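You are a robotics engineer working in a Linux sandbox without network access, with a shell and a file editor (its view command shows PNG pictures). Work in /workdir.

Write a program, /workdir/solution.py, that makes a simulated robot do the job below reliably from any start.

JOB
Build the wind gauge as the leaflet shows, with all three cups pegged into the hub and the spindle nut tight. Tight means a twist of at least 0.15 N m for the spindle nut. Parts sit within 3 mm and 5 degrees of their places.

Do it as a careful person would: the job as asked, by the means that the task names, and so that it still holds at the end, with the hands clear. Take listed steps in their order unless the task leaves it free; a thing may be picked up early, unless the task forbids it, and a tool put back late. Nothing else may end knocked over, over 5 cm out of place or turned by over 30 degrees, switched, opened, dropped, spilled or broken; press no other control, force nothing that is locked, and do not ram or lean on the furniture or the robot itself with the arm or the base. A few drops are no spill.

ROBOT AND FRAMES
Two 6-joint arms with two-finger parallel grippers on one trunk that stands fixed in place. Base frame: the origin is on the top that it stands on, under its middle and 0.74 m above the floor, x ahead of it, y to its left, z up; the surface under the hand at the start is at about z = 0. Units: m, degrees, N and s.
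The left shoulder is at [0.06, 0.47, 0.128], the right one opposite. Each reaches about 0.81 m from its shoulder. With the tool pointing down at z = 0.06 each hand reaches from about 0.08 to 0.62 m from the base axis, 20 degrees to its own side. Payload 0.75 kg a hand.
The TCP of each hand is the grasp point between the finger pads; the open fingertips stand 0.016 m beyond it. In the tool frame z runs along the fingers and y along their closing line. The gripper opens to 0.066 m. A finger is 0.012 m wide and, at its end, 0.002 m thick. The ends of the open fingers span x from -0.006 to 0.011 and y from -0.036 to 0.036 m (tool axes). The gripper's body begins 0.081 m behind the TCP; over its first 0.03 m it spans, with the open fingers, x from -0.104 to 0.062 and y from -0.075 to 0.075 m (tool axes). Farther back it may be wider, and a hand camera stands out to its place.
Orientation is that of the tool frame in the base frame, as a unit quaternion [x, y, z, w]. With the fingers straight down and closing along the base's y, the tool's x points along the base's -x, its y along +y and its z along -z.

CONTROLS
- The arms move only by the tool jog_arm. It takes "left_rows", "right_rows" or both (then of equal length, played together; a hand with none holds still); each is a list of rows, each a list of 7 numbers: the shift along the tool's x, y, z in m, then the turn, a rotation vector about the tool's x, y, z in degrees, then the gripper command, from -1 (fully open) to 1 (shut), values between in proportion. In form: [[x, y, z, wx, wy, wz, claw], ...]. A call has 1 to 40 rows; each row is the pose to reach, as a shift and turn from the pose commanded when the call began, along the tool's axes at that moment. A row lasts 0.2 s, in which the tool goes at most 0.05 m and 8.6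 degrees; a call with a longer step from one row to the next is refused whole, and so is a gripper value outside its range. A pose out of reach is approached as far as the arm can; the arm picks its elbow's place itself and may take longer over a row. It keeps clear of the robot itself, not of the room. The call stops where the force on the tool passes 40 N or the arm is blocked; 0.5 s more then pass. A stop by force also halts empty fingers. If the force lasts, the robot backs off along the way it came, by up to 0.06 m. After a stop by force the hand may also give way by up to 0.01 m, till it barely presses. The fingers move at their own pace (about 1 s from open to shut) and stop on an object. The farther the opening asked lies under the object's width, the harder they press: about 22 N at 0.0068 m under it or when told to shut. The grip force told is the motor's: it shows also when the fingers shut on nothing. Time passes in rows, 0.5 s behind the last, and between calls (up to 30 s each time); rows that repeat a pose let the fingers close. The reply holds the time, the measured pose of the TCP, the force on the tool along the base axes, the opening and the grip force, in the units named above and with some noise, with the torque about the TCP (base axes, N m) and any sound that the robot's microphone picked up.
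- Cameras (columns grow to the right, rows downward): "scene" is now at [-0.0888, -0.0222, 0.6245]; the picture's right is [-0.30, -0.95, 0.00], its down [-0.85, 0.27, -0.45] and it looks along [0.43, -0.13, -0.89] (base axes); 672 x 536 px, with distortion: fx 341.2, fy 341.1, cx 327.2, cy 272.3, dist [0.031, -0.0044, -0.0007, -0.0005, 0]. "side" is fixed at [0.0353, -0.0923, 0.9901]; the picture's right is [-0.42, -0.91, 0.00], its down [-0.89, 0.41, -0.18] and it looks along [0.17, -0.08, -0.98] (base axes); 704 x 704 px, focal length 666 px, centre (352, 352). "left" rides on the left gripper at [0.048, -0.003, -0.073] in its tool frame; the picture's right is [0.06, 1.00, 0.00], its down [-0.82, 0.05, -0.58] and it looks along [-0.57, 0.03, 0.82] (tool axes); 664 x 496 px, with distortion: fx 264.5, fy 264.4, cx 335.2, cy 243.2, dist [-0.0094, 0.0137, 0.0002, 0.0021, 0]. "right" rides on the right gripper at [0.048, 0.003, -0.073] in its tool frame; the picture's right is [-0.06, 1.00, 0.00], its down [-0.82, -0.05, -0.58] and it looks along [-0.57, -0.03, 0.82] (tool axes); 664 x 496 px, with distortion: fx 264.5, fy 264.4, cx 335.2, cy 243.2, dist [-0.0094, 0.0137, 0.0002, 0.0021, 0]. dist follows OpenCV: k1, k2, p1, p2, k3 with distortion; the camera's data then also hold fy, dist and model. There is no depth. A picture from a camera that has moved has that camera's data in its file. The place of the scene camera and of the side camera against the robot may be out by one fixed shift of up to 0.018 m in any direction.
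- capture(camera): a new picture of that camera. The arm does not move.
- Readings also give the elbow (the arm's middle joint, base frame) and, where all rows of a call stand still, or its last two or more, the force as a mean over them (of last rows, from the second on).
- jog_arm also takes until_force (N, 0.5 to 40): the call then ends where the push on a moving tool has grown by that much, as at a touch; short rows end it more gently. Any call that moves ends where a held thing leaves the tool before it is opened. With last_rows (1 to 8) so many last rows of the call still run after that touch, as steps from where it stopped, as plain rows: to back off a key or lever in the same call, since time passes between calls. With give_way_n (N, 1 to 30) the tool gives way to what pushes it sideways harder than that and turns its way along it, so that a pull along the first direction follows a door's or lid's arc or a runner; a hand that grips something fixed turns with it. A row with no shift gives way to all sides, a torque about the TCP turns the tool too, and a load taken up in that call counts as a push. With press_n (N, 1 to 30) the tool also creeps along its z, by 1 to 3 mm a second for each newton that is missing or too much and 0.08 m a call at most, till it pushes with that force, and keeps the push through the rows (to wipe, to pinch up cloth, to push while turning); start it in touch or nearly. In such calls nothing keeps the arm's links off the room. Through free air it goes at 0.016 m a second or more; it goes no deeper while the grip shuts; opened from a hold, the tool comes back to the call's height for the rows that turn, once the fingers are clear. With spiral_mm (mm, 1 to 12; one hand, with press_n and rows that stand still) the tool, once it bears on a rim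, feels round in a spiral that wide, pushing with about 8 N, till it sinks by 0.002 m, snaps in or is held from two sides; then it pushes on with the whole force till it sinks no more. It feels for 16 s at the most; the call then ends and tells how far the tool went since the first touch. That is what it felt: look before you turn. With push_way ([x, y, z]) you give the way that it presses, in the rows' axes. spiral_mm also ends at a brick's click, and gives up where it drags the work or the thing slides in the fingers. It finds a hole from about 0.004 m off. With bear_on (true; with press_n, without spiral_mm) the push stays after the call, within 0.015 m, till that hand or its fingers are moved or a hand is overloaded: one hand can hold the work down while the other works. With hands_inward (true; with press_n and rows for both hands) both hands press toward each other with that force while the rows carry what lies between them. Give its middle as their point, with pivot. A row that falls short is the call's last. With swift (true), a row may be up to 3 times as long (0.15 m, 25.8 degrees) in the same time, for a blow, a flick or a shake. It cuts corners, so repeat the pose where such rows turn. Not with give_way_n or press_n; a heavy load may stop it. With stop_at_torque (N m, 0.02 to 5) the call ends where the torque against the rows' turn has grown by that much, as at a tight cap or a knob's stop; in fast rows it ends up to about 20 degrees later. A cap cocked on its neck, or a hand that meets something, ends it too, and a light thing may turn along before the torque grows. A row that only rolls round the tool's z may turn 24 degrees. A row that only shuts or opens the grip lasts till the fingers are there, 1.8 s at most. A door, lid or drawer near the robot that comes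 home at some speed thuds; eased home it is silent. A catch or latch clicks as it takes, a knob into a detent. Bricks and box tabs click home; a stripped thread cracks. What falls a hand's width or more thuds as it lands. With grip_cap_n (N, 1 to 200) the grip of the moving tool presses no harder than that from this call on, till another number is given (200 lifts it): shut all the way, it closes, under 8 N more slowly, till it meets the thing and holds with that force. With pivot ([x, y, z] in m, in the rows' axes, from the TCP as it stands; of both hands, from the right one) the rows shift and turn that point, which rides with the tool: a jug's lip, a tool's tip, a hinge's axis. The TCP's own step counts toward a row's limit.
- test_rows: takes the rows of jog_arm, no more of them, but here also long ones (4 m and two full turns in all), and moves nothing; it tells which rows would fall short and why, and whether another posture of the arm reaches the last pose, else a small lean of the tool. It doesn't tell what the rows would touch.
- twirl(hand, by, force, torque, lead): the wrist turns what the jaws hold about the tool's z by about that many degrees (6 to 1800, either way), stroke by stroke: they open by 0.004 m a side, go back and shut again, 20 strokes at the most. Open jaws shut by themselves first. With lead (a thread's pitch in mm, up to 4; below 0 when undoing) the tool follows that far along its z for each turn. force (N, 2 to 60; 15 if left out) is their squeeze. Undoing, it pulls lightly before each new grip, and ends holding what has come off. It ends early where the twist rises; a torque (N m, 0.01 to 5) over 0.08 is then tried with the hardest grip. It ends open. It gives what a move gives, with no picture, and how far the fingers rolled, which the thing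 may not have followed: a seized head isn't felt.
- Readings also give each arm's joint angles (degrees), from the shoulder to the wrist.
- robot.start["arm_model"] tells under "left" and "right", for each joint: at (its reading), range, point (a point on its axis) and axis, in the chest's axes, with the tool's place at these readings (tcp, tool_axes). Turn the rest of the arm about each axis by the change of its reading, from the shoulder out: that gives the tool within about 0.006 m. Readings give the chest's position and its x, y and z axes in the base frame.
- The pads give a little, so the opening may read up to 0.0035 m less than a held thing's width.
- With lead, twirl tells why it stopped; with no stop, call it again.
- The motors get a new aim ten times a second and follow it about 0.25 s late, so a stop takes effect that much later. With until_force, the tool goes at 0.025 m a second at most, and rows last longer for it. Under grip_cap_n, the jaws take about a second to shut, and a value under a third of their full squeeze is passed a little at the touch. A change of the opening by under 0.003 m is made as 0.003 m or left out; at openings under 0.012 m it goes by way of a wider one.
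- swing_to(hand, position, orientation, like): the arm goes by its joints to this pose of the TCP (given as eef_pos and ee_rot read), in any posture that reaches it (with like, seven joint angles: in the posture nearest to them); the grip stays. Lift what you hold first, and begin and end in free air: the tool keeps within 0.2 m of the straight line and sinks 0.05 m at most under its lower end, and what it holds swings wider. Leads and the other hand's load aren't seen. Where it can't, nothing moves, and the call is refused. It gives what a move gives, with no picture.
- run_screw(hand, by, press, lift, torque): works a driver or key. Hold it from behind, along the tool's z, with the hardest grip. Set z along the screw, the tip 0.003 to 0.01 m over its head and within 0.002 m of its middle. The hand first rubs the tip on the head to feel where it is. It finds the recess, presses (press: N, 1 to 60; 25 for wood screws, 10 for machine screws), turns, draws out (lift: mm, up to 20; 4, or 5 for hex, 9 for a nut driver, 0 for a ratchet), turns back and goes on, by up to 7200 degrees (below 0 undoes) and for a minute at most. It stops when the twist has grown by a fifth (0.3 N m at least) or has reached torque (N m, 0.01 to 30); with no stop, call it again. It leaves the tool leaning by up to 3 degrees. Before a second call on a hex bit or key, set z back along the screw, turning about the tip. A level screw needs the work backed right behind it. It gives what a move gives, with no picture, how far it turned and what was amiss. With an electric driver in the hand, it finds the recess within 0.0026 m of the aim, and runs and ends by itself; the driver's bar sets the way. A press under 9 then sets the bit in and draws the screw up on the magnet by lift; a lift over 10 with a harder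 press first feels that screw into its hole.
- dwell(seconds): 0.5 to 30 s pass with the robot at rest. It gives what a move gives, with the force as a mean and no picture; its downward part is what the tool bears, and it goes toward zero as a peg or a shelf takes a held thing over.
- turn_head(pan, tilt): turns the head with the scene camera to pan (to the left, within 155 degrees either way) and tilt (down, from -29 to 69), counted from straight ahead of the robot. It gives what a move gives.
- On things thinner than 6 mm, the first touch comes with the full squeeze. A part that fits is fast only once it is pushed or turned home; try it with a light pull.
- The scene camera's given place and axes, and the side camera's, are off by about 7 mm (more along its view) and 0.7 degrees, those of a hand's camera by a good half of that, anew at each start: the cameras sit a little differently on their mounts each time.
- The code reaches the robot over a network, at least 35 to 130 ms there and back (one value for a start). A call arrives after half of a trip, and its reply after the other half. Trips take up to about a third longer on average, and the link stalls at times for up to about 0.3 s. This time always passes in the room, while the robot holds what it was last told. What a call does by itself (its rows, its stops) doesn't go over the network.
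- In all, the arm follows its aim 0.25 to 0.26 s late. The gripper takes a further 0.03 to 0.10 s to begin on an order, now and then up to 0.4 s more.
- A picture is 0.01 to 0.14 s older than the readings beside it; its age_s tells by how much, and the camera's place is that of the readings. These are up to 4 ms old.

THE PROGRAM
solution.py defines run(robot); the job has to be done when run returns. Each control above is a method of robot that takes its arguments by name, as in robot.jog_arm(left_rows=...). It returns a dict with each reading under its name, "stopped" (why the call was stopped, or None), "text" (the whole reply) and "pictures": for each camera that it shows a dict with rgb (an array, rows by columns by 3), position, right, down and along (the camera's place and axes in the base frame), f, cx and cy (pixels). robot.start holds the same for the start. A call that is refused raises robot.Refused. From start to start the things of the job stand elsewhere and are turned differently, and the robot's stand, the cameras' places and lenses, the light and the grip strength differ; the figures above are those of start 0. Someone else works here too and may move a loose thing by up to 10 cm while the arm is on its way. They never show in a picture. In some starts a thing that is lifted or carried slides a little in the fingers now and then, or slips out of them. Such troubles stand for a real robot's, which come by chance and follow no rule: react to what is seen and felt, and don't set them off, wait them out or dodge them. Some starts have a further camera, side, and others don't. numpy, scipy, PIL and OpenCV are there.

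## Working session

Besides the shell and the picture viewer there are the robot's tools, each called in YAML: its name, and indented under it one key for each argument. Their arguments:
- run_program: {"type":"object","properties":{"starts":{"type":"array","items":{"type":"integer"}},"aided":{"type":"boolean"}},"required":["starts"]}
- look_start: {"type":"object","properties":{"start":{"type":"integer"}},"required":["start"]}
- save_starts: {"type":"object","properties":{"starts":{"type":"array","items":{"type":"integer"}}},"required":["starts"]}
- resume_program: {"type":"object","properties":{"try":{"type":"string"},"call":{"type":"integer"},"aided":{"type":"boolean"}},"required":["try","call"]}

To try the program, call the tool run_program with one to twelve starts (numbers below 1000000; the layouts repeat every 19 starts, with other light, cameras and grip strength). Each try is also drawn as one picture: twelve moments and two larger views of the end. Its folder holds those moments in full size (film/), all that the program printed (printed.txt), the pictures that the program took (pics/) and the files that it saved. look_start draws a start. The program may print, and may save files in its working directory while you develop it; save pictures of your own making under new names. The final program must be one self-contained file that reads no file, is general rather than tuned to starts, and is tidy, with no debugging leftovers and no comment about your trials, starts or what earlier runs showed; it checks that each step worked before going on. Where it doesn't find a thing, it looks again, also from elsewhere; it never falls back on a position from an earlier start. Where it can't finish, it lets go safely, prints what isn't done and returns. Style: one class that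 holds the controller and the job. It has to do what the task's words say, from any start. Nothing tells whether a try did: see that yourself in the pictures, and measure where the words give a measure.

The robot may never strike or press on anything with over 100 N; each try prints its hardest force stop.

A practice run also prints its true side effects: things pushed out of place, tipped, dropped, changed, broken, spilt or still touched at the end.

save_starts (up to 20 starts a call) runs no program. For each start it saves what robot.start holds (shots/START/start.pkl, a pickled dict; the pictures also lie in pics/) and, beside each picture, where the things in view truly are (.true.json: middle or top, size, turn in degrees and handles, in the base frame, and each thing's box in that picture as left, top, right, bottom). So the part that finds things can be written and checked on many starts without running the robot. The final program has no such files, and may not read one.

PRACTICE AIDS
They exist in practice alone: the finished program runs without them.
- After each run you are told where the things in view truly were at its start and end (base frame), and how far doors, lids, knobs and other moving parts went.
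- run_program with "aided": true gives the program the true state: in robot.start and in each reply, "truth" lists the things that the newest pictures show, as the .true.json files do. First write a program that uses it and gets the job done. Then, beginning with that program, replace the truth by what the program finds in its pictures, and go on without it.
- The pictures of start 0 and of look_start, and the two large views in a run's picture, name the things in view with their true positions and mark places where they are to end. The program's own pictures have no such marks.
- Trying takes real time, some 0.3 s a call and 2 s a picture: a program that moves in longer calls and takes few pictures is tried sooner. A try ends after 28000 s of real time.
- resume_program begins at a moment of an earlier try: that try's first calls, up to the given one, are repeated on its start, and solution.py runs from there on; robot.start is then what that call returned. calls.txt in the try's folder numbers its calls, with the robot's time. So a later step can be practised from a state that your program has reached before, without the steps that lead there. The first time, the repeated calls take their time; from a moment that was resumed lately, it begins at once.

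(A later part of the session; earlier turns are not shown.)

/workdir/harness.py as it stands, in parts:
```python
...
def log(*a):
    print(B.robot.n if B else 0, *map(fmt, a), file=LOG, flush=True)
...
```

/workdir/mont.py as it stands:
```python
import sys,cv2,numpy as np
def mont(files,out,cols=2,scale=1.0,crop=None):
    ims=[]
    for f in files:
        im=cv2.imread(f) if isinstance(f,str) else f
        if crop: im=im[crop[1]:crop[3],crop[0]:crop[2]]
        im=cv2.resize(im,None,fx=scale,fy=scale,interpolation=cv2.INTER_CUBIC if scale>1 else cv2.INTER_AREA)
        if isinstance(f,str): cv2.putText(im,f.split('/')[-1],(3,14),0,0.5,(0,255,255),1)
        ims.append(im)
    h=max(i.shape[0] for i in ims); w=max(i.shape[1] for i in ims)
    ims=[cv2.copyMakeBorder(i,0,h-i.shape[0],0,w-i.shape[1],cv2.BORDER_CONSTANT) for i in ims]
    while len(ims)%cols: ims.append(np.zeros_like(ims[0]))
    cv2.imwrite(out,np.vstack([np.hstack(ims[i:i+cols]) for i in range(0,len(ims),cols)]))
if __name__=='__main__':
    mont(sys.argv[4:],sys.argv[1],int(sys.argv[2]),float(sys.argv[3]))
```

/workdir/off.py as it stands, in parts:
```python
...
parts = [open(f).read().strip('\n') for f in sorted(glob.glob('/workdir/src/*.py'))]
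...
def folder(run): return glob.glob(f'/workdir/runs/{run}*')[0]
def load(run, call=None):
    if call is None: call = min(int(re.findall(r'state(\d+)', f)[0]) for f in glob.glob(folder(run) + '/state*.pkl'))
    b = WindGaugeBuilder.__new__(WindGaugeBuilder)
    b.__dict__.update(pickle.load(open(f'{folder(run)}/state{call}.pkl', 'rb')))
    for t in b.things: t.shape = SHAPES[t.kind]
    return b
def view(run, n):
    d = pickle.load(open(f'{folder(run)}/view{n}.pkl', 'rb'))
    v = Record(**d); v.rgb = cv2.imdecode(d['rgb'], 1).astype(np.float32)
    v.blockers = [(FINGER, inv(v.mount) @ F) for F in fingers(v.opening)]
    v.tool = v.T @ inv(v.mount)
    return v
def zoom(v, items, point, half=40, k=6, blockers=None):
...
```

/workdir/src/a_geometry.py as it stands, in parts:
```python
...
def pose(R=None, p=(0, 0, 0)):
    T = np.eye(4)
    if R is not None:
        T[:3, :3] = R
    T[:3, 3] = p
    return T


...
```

View /workdir/runs/023_start0/film.png

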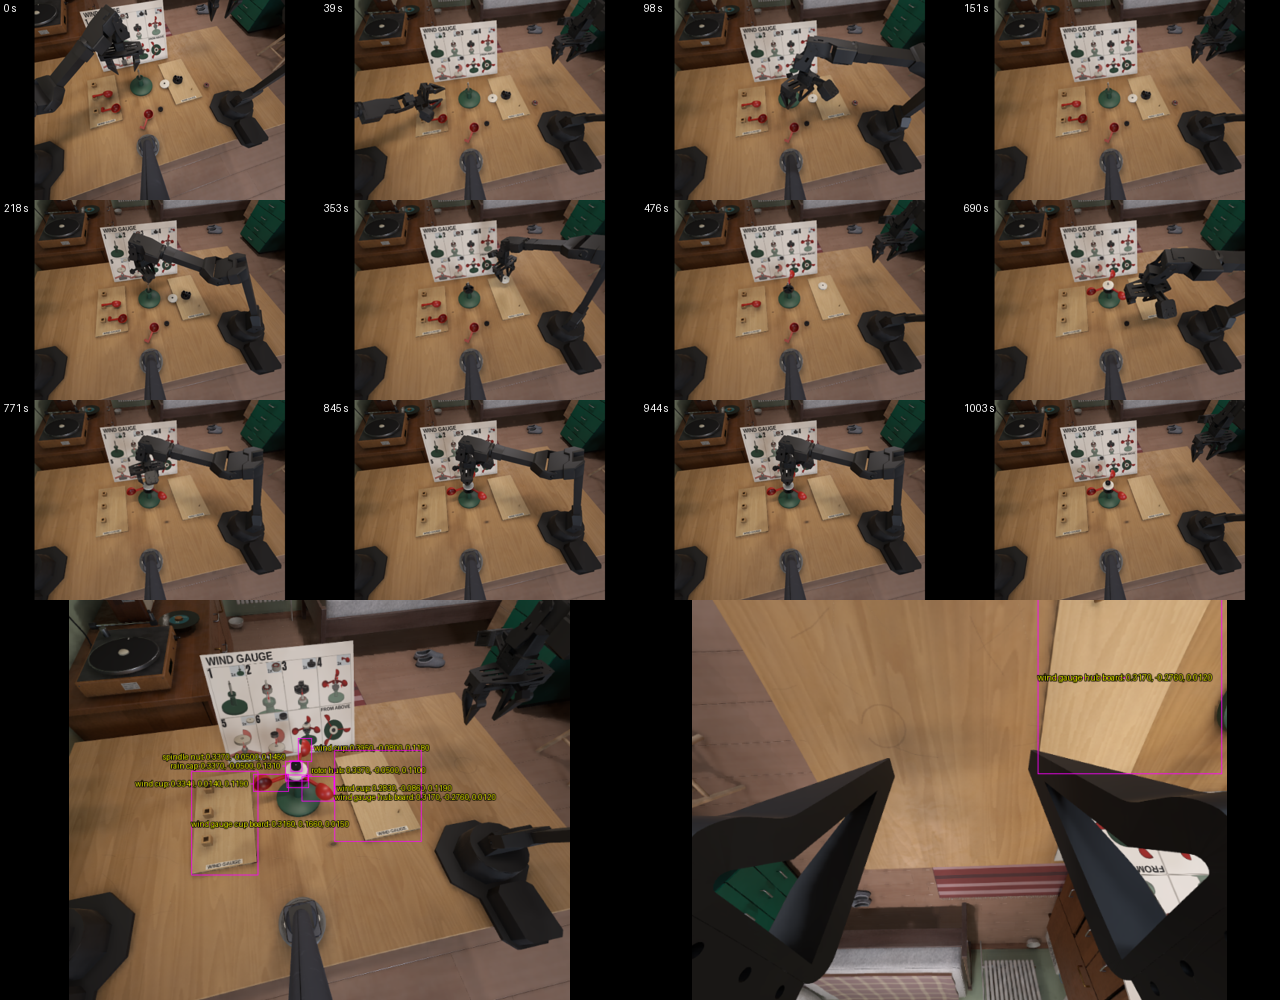

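```bash
cd /workdir; cat > lg.sh <<'EOF'
#!/bin/bash
# lg.sh RUN START [pattern to drop]
grep -v -E " (${3:-sighting|glance|pick|at grasp|shut|resync|stroke|gauge|rotor turned|snapshot|friction}) " /workdir/runs/$1_start$2/log.txt | sed -E "s/; the commanded pose.*//; s/\('foot'.*//; s/ \| stopped in row 2.*//" | cut -c1-${W:-150}
EOF
chmod +x lg.sh; for s in 5 15 8; do echo == $s; ./lg.sh 023 $s | uniq -f1 | head -75; done
```

```text
== 5
36 cal 9 [1.4 1.3 0.9 1.3 1.2] [282.1 -48.8] [-1.   0.2 -0.5  2.7  2.1  1.6] [ 1.7  0.5 -0.  -3.2  0.1  3.1]
46 inspect cup at [194.6 298.2  12.5] tilt 103 err [-4.4  3.2  2.5] t107 share 0.74 [0.74 0.47 0.37 0.33] 0.55
52 inspect cup at [273.8 186.5  33.7] tilt 2 err [-4.2  2.5  0.7] t1 share 0.92 [0.92 0.33 0.87 0.39] 0.38
61 inspect cup at [127.5 150.9  15.6] tilt 89 err [-5.5  2.9  0.6] t90 share 0.86 [0.86 0.57 0.45 0.26] 0.43
68 inspect hub at [ 279.2 -279.8   22.6] tilt 0 err [-2.8  0.2 -1.4] t0 share 0.96 [0.95 0.76 0.79 0.67] 0.62
77 inspect cap at [395.1  24.1   5.5] tilt 7 err [-5.9  4.1 -0.5] t0 share 0.76 [0.76 0.44 0.54 0.56] 0.67
84 inspect bearing at [ 286.5 -167.3    6.1] tilt 0 err [-3.5  0.7 -0.9] t0 share 0.87 [0.85 0.48 0.55 0.57] 0.70
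91 inspect nut at [  61.2 -113.1    6.5] tilt 0 err [-4.8 -1.1 -0.5] t0 share 0.98 [1.00 0.80 0.81 0.93] 0.71
91 plan bearing right 0.81 3.48 [ 56.1   2.  115.5  -5.2  53.5  27.8] [ 0.2  0.1 -1. ]
101 load bearing at [ 287.  -169.9   34.1] tilt 0 err [-4.   0.1 -1.9] t0 share 0.91 [-0.6 -0.   0.5 -0.   0.2  0. ]
105 load bearing at [262.3 -14.5 177.3] tilt 1 err [-5.7  0.5 -1.7] t1 share 0.93 [-0.1  0.   0.1 -0.1 -0.2  0.1]
114 over [282.1 -48.7 178.4] ('bearing', [0.287, -0.05, 0.165], 73.0, 0) 
133 lowered bearing -0.18
142 confirm bearing at [282.4 -48.7  85.1] tilt 0 err [-4.6  1.3 -1.9] t0 share 0.78 0.75 [ 0.4 -0.1 -1.8 -0.   0.   0. ]
142 plan hub right 0.00 0.00 [ 41.5  -8.4 121.6  -0.   66.9 -79.4] [ 0.  0. -1.]
156 load hub at [ 278.5 -279.9   51.4] tilt 1 err [-3.5  0.1 -1.6] t0 share 0.96 [-0.1  0.1  0.1  0.2 -0.8  0.1]
158 load hub at [281.6 -89.2 186.2] tilt 0 err [-4.4 -0.2 -1.8] t1 share 0.93 [ 0.1  0.  -0.1  0.2  0.3 -0. ]
167 over [281.9 -52.2 193.9] ('hub', [0.287, -0.049, 0.173], 59.0, 1) 
175 blocked 40.00 36.50
176 TEXT jog_arm the right tool went since the first touch: [0.0002, -0.0013, -0.0426]
176 felt [ 0.2 -0.7 -2.5  1.4 -0.4  0.5]
176 lowered hub -2.51
186 confirm hub at [282.3 -49.  108.5] tilt 0 err [-4.7  1.  -1.5] t0 share 0.76 0.71 [ 0.2  0.3 -1.2 -0.3 -0.3  0.5]
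186 room cap 4.99 []
198 load cap at [396.9  22.8  34.2] tilt 2 err [-5.1  1.8  0.2] t0 share 0.89 [ 0.3 -0.1 -0.3  0.5 -2.4  0.2]
200 load cap at [350.5 149.9  76.1] tilt 4 err [-4.5  1.9  0.1] t5 share 1.00 [-0.   0.   0.   0.4 -0.8  0.2]
214 inspect cap at [348.9 148.3  15.9] tilt 7 err [-6.1  0.3  1.9] t0 share 0.80 [0.78 0.79 0.73 0.80] 0.71
214 room nut 1.42 1.42
214 plan cup left 3.36 4.50 [-82.2  -9.5 126.8   2.6  57.2 149.5] [-0.2 -1.  -0. ]
228 load cup at [129.3 151.9  43.9] tilt 87 err [-3.7  2.9 -2.1] t87 share 0.97 [-0.9  0.3 -0.1  0.3 -0.9 -0.8]
233 load cup at [331.6  14.9 158.5] tilt 1 err [-5.4 -0.1 -0.5] t1 share 0.91 [-1.1  0.5  2.   0.3 -1.1 -0.1]
244 over [291.8  -5.3 139.6] ('cup', [0.326, 0.0, 0.141], 59.0, 1) 
247 blocked 15.29 11.30
248 TEXT jog_arm the left tool went since the first touch: [0.0, -0.0003, -0.0151]
248 felt [ 0.6  0.2 -0.4 -1.4 -0.6  0.2]
248 lowered cup -0.43
259 confirm cup at [321.3   3.2 116.3] tilt 2 err [-5.7  2.2 -0.7] t5 share 0.84 0.36 [-0.9 -1.2 -1.9 -0.6  1.4  5.3]
259 SETBACK no hand reaches straight down to the spindle
288 plan cup left 4.19 5.29 [-32.9 -24.8 141.8 -13.9  57.1 -25.9] [-0.2 -1.  -0. ]
303 load cup at [195.4 295.6  41. ] tilt 108 err [-4.6  1.6  0. ] t109 share 0.95 [-0.7  0.4  0.2  0.2 -1.3 -0.6]
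306 load cup at [331.   17.7 160.9] tilt 0 err [-6.  -0.3 -1.1] t1 share 0.92 [-0.   0.1 -0.2 -0.  -0.2 -0. ]
313 over [292.3  -7.4 140.1] ('cup', [0.327, 0.0, 0.141], 61.0, 1) 
316 blocked 15.15 11.30
317 TEXT jog_arm the left tool went since the first touch: [-0.0011, 0.0019, -0.0158]
317 felt [-1.1  1.5 -1.3 -1.8 -0.8  0.7]
317 lowered cup -1.26
328 confirm cup at [ 309.  -106.4  117.4] tilt 4 err [-5.   2.6 -0.6] t4 share 0.81 0.71 [-1.2  1.   0.8  2.8  2.1  0.3]
351 plan cup left 0.24 0.33 [-53.4   5.4 105.6   4.6  73.   40. ] [-0.1  0.  -1. ]
365 load cup at [274.3 185.8  63.6] tilt 3 err [-4.7  1.8  0.6] t1 share 0.89 [-0.1 -0.2  0.4  0.2 -0.2 -0.1]
369 load cup at [206.5 -15.8 158.5] tilt 0 err [-5.5  2.2  0.5] t1 share 0.90 [-0.1 -0.   0.4 -0.   0.3 -0.1]
379 over [237.2 -34.2 147.8] ('cup', [0.229, -0.022, 0.138], 163.0, 0) 
384 blocked 8.72 5.30
385 TEXT jog_arm the left tool went since the first touch: [-0.0011, 0.0008, -0.0027]
385 felt [-0.7  0.1 -2.9 -3.  -1.8  1.3]
385 lowered cup -2.86
396 confirm cup at [336.7 -13.3 119.4] tilt 2 err [-5.3  3.7  0.4] t2 share 0.92 0.74 [-0.8 -0.1  0.9 -1.4  0.5 -0.8]
396 plan cap left 0.33 1.45 [ -46.2   15.5   94.6   -2.5   67.4 -105.5] [ 0.   0.2 -1. ]
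409 load cap at [349.6 151.3  42.4] tilt 1 err [-5.4  2.3  0.4] t0 share 0.99 [ 0.8  0.2  1.2 -1.1  5.1 -0.1]
413 load cap at [281.3  -7.7 175.9] tilt 0 err [-5.7  0.3 -1.1] t1 share 0.92 [ 0.  -0.   0.1 -0.3  0.4 -0. ]
422 over [281.9 -44.3 172.6] ('cap', [0.288, -0.05, 0.161], 34.0, 0) 
430 blocked 9.28 5.50
431 TEXT jog_arm the left tool went since the first touch: [-0.0003, -0.0004, -0.0109]
431 felt [-0.1 -0.  -1.7 -1.4 -0.6 -0. ]
431 lowered cap -1.70
440 confirm cap at [280.7 -47.5 131.4] tilt 1 err [-6.3  3.5  0.4] t0 share 0.88 0.67 [-0.7 -0.3  0.  -1.3  0.8  0.5]
440 plan nut right 1.42 1.42 [ 89.4   5.6 110.3  -0.   64.   60.3] [ 0.  0. -1.]
454 load nut at [  61.5 -113.8   36.5] tilt 1 err [-4.5 -1.8 -0.5] t0 share 0.83 [ 0.4  0.1  0.3 -0.1  1.  -0. ]
457 load nut at [292.3 -10.2 177.9] tilt 0 err [-4.7  0.8 -3.1] t1 share 0.89 [-0.1 -0.   0.5 -0.1  0.3  0. ]
466 over [283.5 -46.3 175.8] ('nut', [0.288, -0.05, 0.165], -136.0, 1) 
470 lowered nut -2.32
479 confirm nut at [283.  -49.4 150.1] tilt 1 err [-4.   0.6 -0.9] t0 share 0.98 0.71 [-0.3  0.2 -0.9 -0.7 -0.6 -0.4]
560 TEXT jog_arm stopped in row 20 (right hand): the torque grew by the amount asked
573 twist [280.5 -50.7 158. ] [0.3 0.3] ('nut', [0.287, -0.05, 0.145], -133.0, 0) 
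583 confirm nut at [282.1 -48.3 142.5] tilt 0 err [-4.9  1.7 -2.5] t0 share 0.69 0.66 [-0.3  0.8 -8.5  0.2  0.3 -0.1]
== 15
43 cal 12 [0.9 1.  0.8 1.7 0.9] [336.4 -97.3] [-1.   0.3  0.1  3.1 -0.2  2.2] [-0.5  0.1  0.1  1.7  0.1  2. ]
52 inspect cup at [124.3  61.6   8.3] tilt 90 err [-0.7  3.6 -0.7] t90 share 0.98 [0.98 0.55 0.42 0.39] 0.54
58 inspect cup at [310.9 124.7  32.3] tilt 1 err [-0.1  3.7 -0.7] t1 share 0.98 [0.98 0.37 0.23 0.25] 0.52
64 inspect cup at [380.7  56.   10.8] tilt 89 err [-0.3  3.  -1.2] t90 share 0.99 [0.99 0.61 0.39 0.38] 0.60
71 inspect hub at [ 309.2 -314.5   23.7] tilt 0 err [-0.8  2.5 -0.3] t0 share 0.92 [0.92 0.77 0.73 0.64] 0.64
79 inspect cap at [ 226.7 -319.    13.9] tilt 0 err [-1.3  2.  -0.1] t0 share 0.96 [0.98 0.97 0.96 0.98] 0.62
88 inspect bearing at [451.7 -60.9   4.2] tilt 0 err [-0.3  3.1 -2.8] t0 share 0.95 [0.94 0.36 0.32 0.34] 0.64
97 inspect nut at [181.8 -92.8   5.4] tilt 0 err [-1.2  4.2 -1.6] t0 share 1.00 [0.99 0.60 0.92 0.81] 0.64
97 plan bearing right 1.30 3.97 [ 42.7  39.8  56.9   7.8  76.9 -51.2] [ 0.   0.2 -1. ]
114 load bearing at [448.9 -60.5  32.3] tilt 0 err [-1.1  2.5 -2.7] t0 share 0.88 [-0.8 -0.1 -0.1  0.2 -0.4 -0. ]
117 load bearing at [326.8 -57.1 177.6] tilt 0 err [-1.2  3.9 -2.4] t0 share 0.93 [-0.1 -0.   0.2 -0.1 -0.2 -0. ]
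127 over [335.  -95.4 176. ] ('bearing', [0.337, -0.1, 0.165], 135.0, 0) 
146 lowered bearing 0.17
155 confirm bearing at [335.2 -98.2  85.1] tilt 1 err [-1.8  1.8 -1.9] t0 share 0.95 0.78 [-0.  -0.6 -1.8 -0.5 -1.1  0.5]
155 plan hub right 0.00 0.00 [ 32.6  -8.  120.8  -0.   67.1 -88.7] [ 0.  0. -1.]
169 load hub at [ 306.9 -314.5   51.9] tilt 1 err [-1.1  3.5 -2.1] t0 share 0.91 [-0.1  0.3  0.6 -0.3  0.8 -0.4]
170 TEXT jog_arm stopped in row 2 (right hand): the held thing left the tool
170 SETBACK the hub slipped out of the fingers
180 confirm hub at [335.3 -97.8 115.5] tilt 0 err [ 34.3 226.2  91.5] t0 share 0.04 0.04 [ 0.1 -0.2  5.9 -0.2  0.   0.4]
189 inspect hub at [ 300.2 -322.    23.5] tilt 0 err [-0.8  2.  -0.5] t0 share 0.87 [0.79 0.66 0.67 0.58] 0.65
189 plan hub right 0.17 0.26 [ 31.6  -9.5 122.5  -0.   67.    0.5] [ 0.  0. -1.]
203 load hub at [ 300.4 -320.9   52.4] tilt 1 err [-0.6  3.1 -1.6] t0 share 0.89 [-0.4 -0.   0.1 -0.  -0.7 -0.2]
208 load hub at [363.1 -69.6 187.2] tilt 0 err [-0.9  2.4 -2.8] t1 share 0.90 [ 0.1  0.   0.1 -0.   0.1 -0. ]
219 over [337.1 -96.1 194.8] ('hub', [0.337, -0.101, 0.174], -75.0, 1) 
224 blocked 48.68 45.50
225 TEXT jog_arm the right tool went since the first touch: [0.0003, -0.0005, 0.0002]
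225 felt [ 0.7 -0.5 -2.8  1.9 -1.1  0. ]
225 lowered hub -2.75
235 confirm hub at [336.6 -97.8 108.4] tilt 1 err [-0.4  3.2 -1.6] t0 share 0.95 0.69 [ 0.3 -0.5 -1.3 -1.2  0.3  1.6]
235 room nut 0.00 12.30
246 load nut at [180.5 -92.5  34.5] tilt 1 err [-1.5  3.5 -2.5] t0 share 0.82 [0.3 0.  0.2 0.  0.8 0. ]
250 load nut at [139.7 -89.5  68. ] tilt 2 err [-1.3  3.5 -2. ] t0 share 0.74 [ 0.1 -0.1  0.3  0.1  0.8 -0. ]
261 inspect nut at [139.8 -90.1   6.4] tilt 0 err [-2.2  2.9 -0.6] t0 share 0.99 [0.95 0.73 0.80 0.73] 0.67
261 plan cup right 4.82 5.64 [ 56.2  47.1  43.4   6.9  74.5 157. ] [-0.4 -0.9 -0. ]
278 load cup at [376.8  54.5  35.2] tilt 88 err [-2.2  1.5 -2.8] t87 share 0.86 [ 0.1 -0.1  1.4  0.1 -1.4  0.1]
283 load cup at [260.3 -65.3 159.5] tilt 0 err [-2.7  1.7 -2.5] t1 share 0.79 [-0.1  0.1 -0.3  0.4  0.8 -0. ]
294 over [283.8 -86.7 140. ] ('cup', [0.28, -0.071, 0.142], 159.0, 0) 
300 blocked 6.67 2.30
301 TEXT jog_arm the right tool went since the first touch: [0.0001, 0.0009, -0.0042]
301 felt [-0.1  1.3 -3.6  1.2 -1.7 -1.2]
301 lowered cup -3.63
302 TEXT jog_arm right hand out of reach, approached as far as the arm can: row 1 (row 1: the arm can't take that pose from this posture; short by 0.0
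312 confirm cup at [277.9 -67.9 117.2] tilt 5 err [-2.1  2.1  0.2] t4 share 0.89 0.52 [ 0.9 -1.7  1.1  0.2 -4.7  2.4]
312 SETBACK no hand reaches straight down to the spindle
357 plan cup right 3.20 5.09 [ 84.   44.4  47.1   0.3  88.6 148.1] [-0.2 -1.  -0. ]
374 load cup at [121.7  59.2  35.2] tilt 91 err [-2.3  2.2 -1.8] t91 share 0.89 [ 0.1 -0.5  0.6 -0.  -0.5 -0.6]
379 load cup at [263.2 -59.9 160. ] tilt 0 err [-0.8  4.1 -2. ] t0 share 0.86 [0.9 0.3 2.  0.6 0.7 0.1]
390 over [284.8 -90.6 139.1] ('cup', [0.28, -0.071, 0.141], 160.0, 1) 
393 blocked 14.19 11.30
394 TEXT jog_arm the right tool went since the first touch: [-0.0006, -0.0016, -0.0012]
394 felt [-0.1 -0.8 -4.1  2.8 -2.8  1.1]
394 lowered cup -4.13
405 confirm cup at [ 271.8 -109.   117.1] tilt 4 err [-1.2  3.  -0.9] t3 share 0.89 0.66 [ 1.4 -0.5  0.6 -1.3 -3.6 -0.3]
405 SETBACK no hand reaches straight down to the spindle
== 8
43 cal 12 [1.1 1.1 0.7 2.2 2.3] [334.9 -43.5] [ 0.1  0.1  0.4  2.5  2.3 -0.1] [-1.1 -0.7  0.9  5.3 -1.   0.1]
52 inspect cup at [ 65.8 121.5   9.5] tilt 91 err [-5.2  3.5  0.5] t90 share 0.79 [0.79 0.49 0.27 0.27] 0.48
59 inspect cup at [211.9  55.5   9.9] tilt 89 err [-4.1  5.5  0.9] t90 share 0.87 [0.87 0.43 0.33 0.38] 0.66
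65 inspect cup at [332.9 192.5  32.7] tilt 2 err [-6.1  8.5 -0.3] t1 share 0.83 [0.83 0.37 0.23 0.30] 0.67
72 inspect hub at [ 329.7 -273.4   21.4] tilt 0 err [-2.3  6.6 -2.6] t0 share 0.91 [0.91 0.72 0.65 0.62] 0.63
79 inspect cap at [ 313.5 -409.4    8.6] tilt 10 err [-1.5  6.6  2.6] t0 share 0.72 [0.67 0.72 0.55 0.71] 0.67
94 inspect nut at [ 178.3 -351.4    8.7] tilt 46 err [-1.7  5.6 -2.3] t46 share 1.00 [1.00 0.59 0.74 0.62] 0.59
100 SETBACK no hand can get a view there
120 inspect bearing at [ 403.5 -297.1   13.2] tilt 0 err [-2.5  6.9 -1.8] t0 share 0.92 [0.92 0.60 0.57 0.65] 0.70
120 plan bearing right 0.39 3.07 [ 26.5   1.9 114.2   0.5  54.   -2.3] [ 0.2  0.1 -1. ]
134 load bearing at [ 404.2 -297.8   41.9] tilt 0 err [-1.8  7.2 -2.1] t0 share 0.87 [-0.4 -0.2 -0.1  0.2 -0.1 -0. ]
137 load bearing at [374.1 -42.7 179.7] tilt 0 err [-1.9  6.3 -0.3] t1 share 0.89 [ 0.1 -0.  -0.3  0.   0.  -0. ]
148 over [334.8 -45.1 174.6] ('bearing', [0.336, -0.051, 0.161], 164.0, 0) 
156 blocked 55.50 51.00
157 TEXT jog_arm the right tool went since the first touch: [-0.0007, -0.0004, -0.0543]
157 felt [-0.3  0.1  1.3  0.  -2.9  0.4]
158 lowered bearing 1.32
168 confirm bearing at [333.8 -44.3  86.2] tilt 1 err [-3.2  5.7 -0.8] t0 share 0.87 0.77 [-0.2 -0.5 -0.7 -0.2  0.5 -0.1]
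168 plan hub right 0.00 0.00 [ 36.6  -0.6 112.9  -0.   67.6 -84.5] [ 0.  0. -1.]
180 SETBACK the fingers did not get hold of the hub
188 confirm hub at [334.3 -43.8 125.5] tilt 0 err [  1.3 235.2 101.5] t0 share 0.05 0.05 [ 0.2  0.1 15.9 -0.  -0.2  0.1]
197 inspect hub at [ 330.4 -272.6   21.3] tilt 0 err [-2.6  6.4 -2.7] t0 share 0.89 [0.91 0.73 0.67 0.60] 0.66
197 plan hub right 0.01 0.07 [  36.5   -0.8  113.2    0.    67.6 -129.5] [ 0.  0. -1.]
208 load hub at [ 330.7 -272.7   53. ] tilt 1 err [-2.3  6.3 -2. ] t0 share 0.94 [ 0.1 -0.  -0.6  0.3 -0.8  0.1]
210 load hub at [334.9 -83.5 185.1] tilt 1 err [-3.1  5.5 -0.9] t0 share 0.98 [ 0.3 -0.   0.  -0.   0.7 -0. ]
220 over [333.8 -45.5 193.8] ('hub', [0.337, -0.048, 0.171], 14.0, 0) 
228 blocked 41.20 36.50
229 TEXT jog_arm the right tool went since the first touch: [0.0005, -0.0004, -0.0418]
229 felt [ 0.7 -0.4 -1.   0.4 -0.4 -0.6]
229 lowered hub -1.00
239 confirm hub at [333.7 -43.5 108.9] tilt 0 err [-3.3  6.5 -1.1] t0 share 0.75 0.65 [-0.5 -0.1 -0.7  0.4  0.1 -1.6]
261 plan cup right 0.89 1.50 [ 72.1  40.   54.8  -0.4  84.3 -75.7] [-0.2 -1.  -0. ]
279 load cup at [211.4  55.8  42.2] tilt 90 err [-3.6  6.8  1.2] t90 share 0.89 [ 0.3 -0.  -0.3 -0.5 -0.   0.2]
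286 load cup at [256.7 -11.6 158.3] tilt 0 err [-2.3  6.4  0.3] t0 share 0.91 [-0.2  0.2  1.4  0.7 -0.9  0. ]
295 over [286.6 -38.2 140.8] ('cup', [0.279, -0.024, 0.14], 164.0, 1) 
302 lowered cup 1.14
312 confirm cup at [275.2 -17.6 116.7] tilt 3 err [-2.8  5.4 -0.3] t4 share 0.95 0.61 [ 1.5  0.2 -0.1 -0.1 -3.4  0.9]
334 plan cup left 2.90 4.24 [ -81.6   -6.4  128.   -16.9   42.5 -137.6] [-0.6 -0.8 -0. ]
347 load cup at [ 67.4 121.1  39.6] tilt 90 err [-3.6  4.1 -1.4] t90 share 0.81 [-0.  -0.1 -0.5 -0.3 -0.  -0.1]
350 load cup at [331.1  38.4 159.3] tilt 0 err [-0.9  8.4 -0.7] t1 share 0.89 [-0.1  0.1  0.4  0.1 -0.2  0. ]
361 over [322.6   8.3 139.7] ('cup', [0.338, 0.014, 0.14], 95.0, 0) 
364 blocked 14.96 11.30
365 TEXT jog_arm the left tool went since the first touch: [-0.0035, -0.0004, -0.0022]
365 felt [-3.3 -1.  -2.8 -4.7 -1.9  2.8]
365 lowered cup -2.78
376 confirm cup at [331.2  21.1 118.6] tilt 4 err [-2.8  6.1  0.6] t4 share 0.72 0.53 [-0.7 -1.4  1.5 -2.8 -2.3  2.6]
376 SETBACK no hand reaches straight down to the spindle
```

```bash
cd /workdir; sed -n '/^168 plan/,/^180 SETBACK/p' runs/023_start8/log.txt | cut -c1-170; grep -h " shut " runs/023*/log.txt | awk '{printf "%s ",$3}'; echo; grep -h sighting runs/023_start{5,8}/log.txt | tr '\n' ' '; cat > t20.py <<'EOF'
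from off import *
from mont import mont
ims=[]
for run,ns in (('023_start5',(74,77)),('023_start8',(76,79))):
    b=load(run); cap=b.parts('cap',False)[0]
    have=sorted(int(re.findall(r'view(\d+)',f)[0]) for f in glob.glob(folder(run)+'/view*.pkl'))
    ns=[n for n in have if n<=ns[1]][-2:]
    for n in ns:
        v=view(run,n); ims.append(zoom(v,[(cap.shape,cap.T)],cap.T[:3,3],60,3))
mont(ims,'v/a.jpg',4,1)
EOF
python3 t20.py
```

```text
168 plan hub right 0.00 0.00 [ 36.6  -0.6 112.9  -0.   67.6 -84.5] [ 0.  0. -1.]
171 pick hub at [ 329.4 -273.1   20.9] tilt 0 err [-2.6  6.9 -3.1] t0 share 0.98 [-0.3  0.3 -0.4  0.   0.  -0.3]
176 pick hub at [ 329.6 -272.9   20.7] tilt 0 err [-2.4  7.1 -3.3] t0 share 0.96 [ 0.1  0.2 -0.2  0.   0.   0.3]
178 at grasp [-0.4 -0.1 -0.9 -0.1  0.1 -0.2]
179 shut 24.30
180 SETBACK the fingers did not get hold of the hub
29.00 19.20 54.70 7.00 7.00 7.00 54.50 25.00 29.10 19.40 19.60 24.80 7.00 7.00 28.20 19.20 54.80 6.80 6.80 6.80 54.60 24.80 28.10 24.30 19.20 6.70 6.70 
23 sighting left 0.96 23 sighting left 0.95 23 sighting left 1.00 23 sighting left 0.95 23 sighting left 0.95 36 sighting right 0.96 36 sighting right 0.98 36 sighting right 0.97 36 sighting right 0.97 24 sighting left 0.98 24 sighting left 0.93 24 sighting left 0.93 24 sighting left 0.99 24 sighting left 0.84 24 sighting left 0.91 43 sighting right 0.88 43 sighting right 0.97 43 sighting right 1.00 43 sighting right 0.90 43 sighting right 0.88 43 sighting right 0.90 
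```

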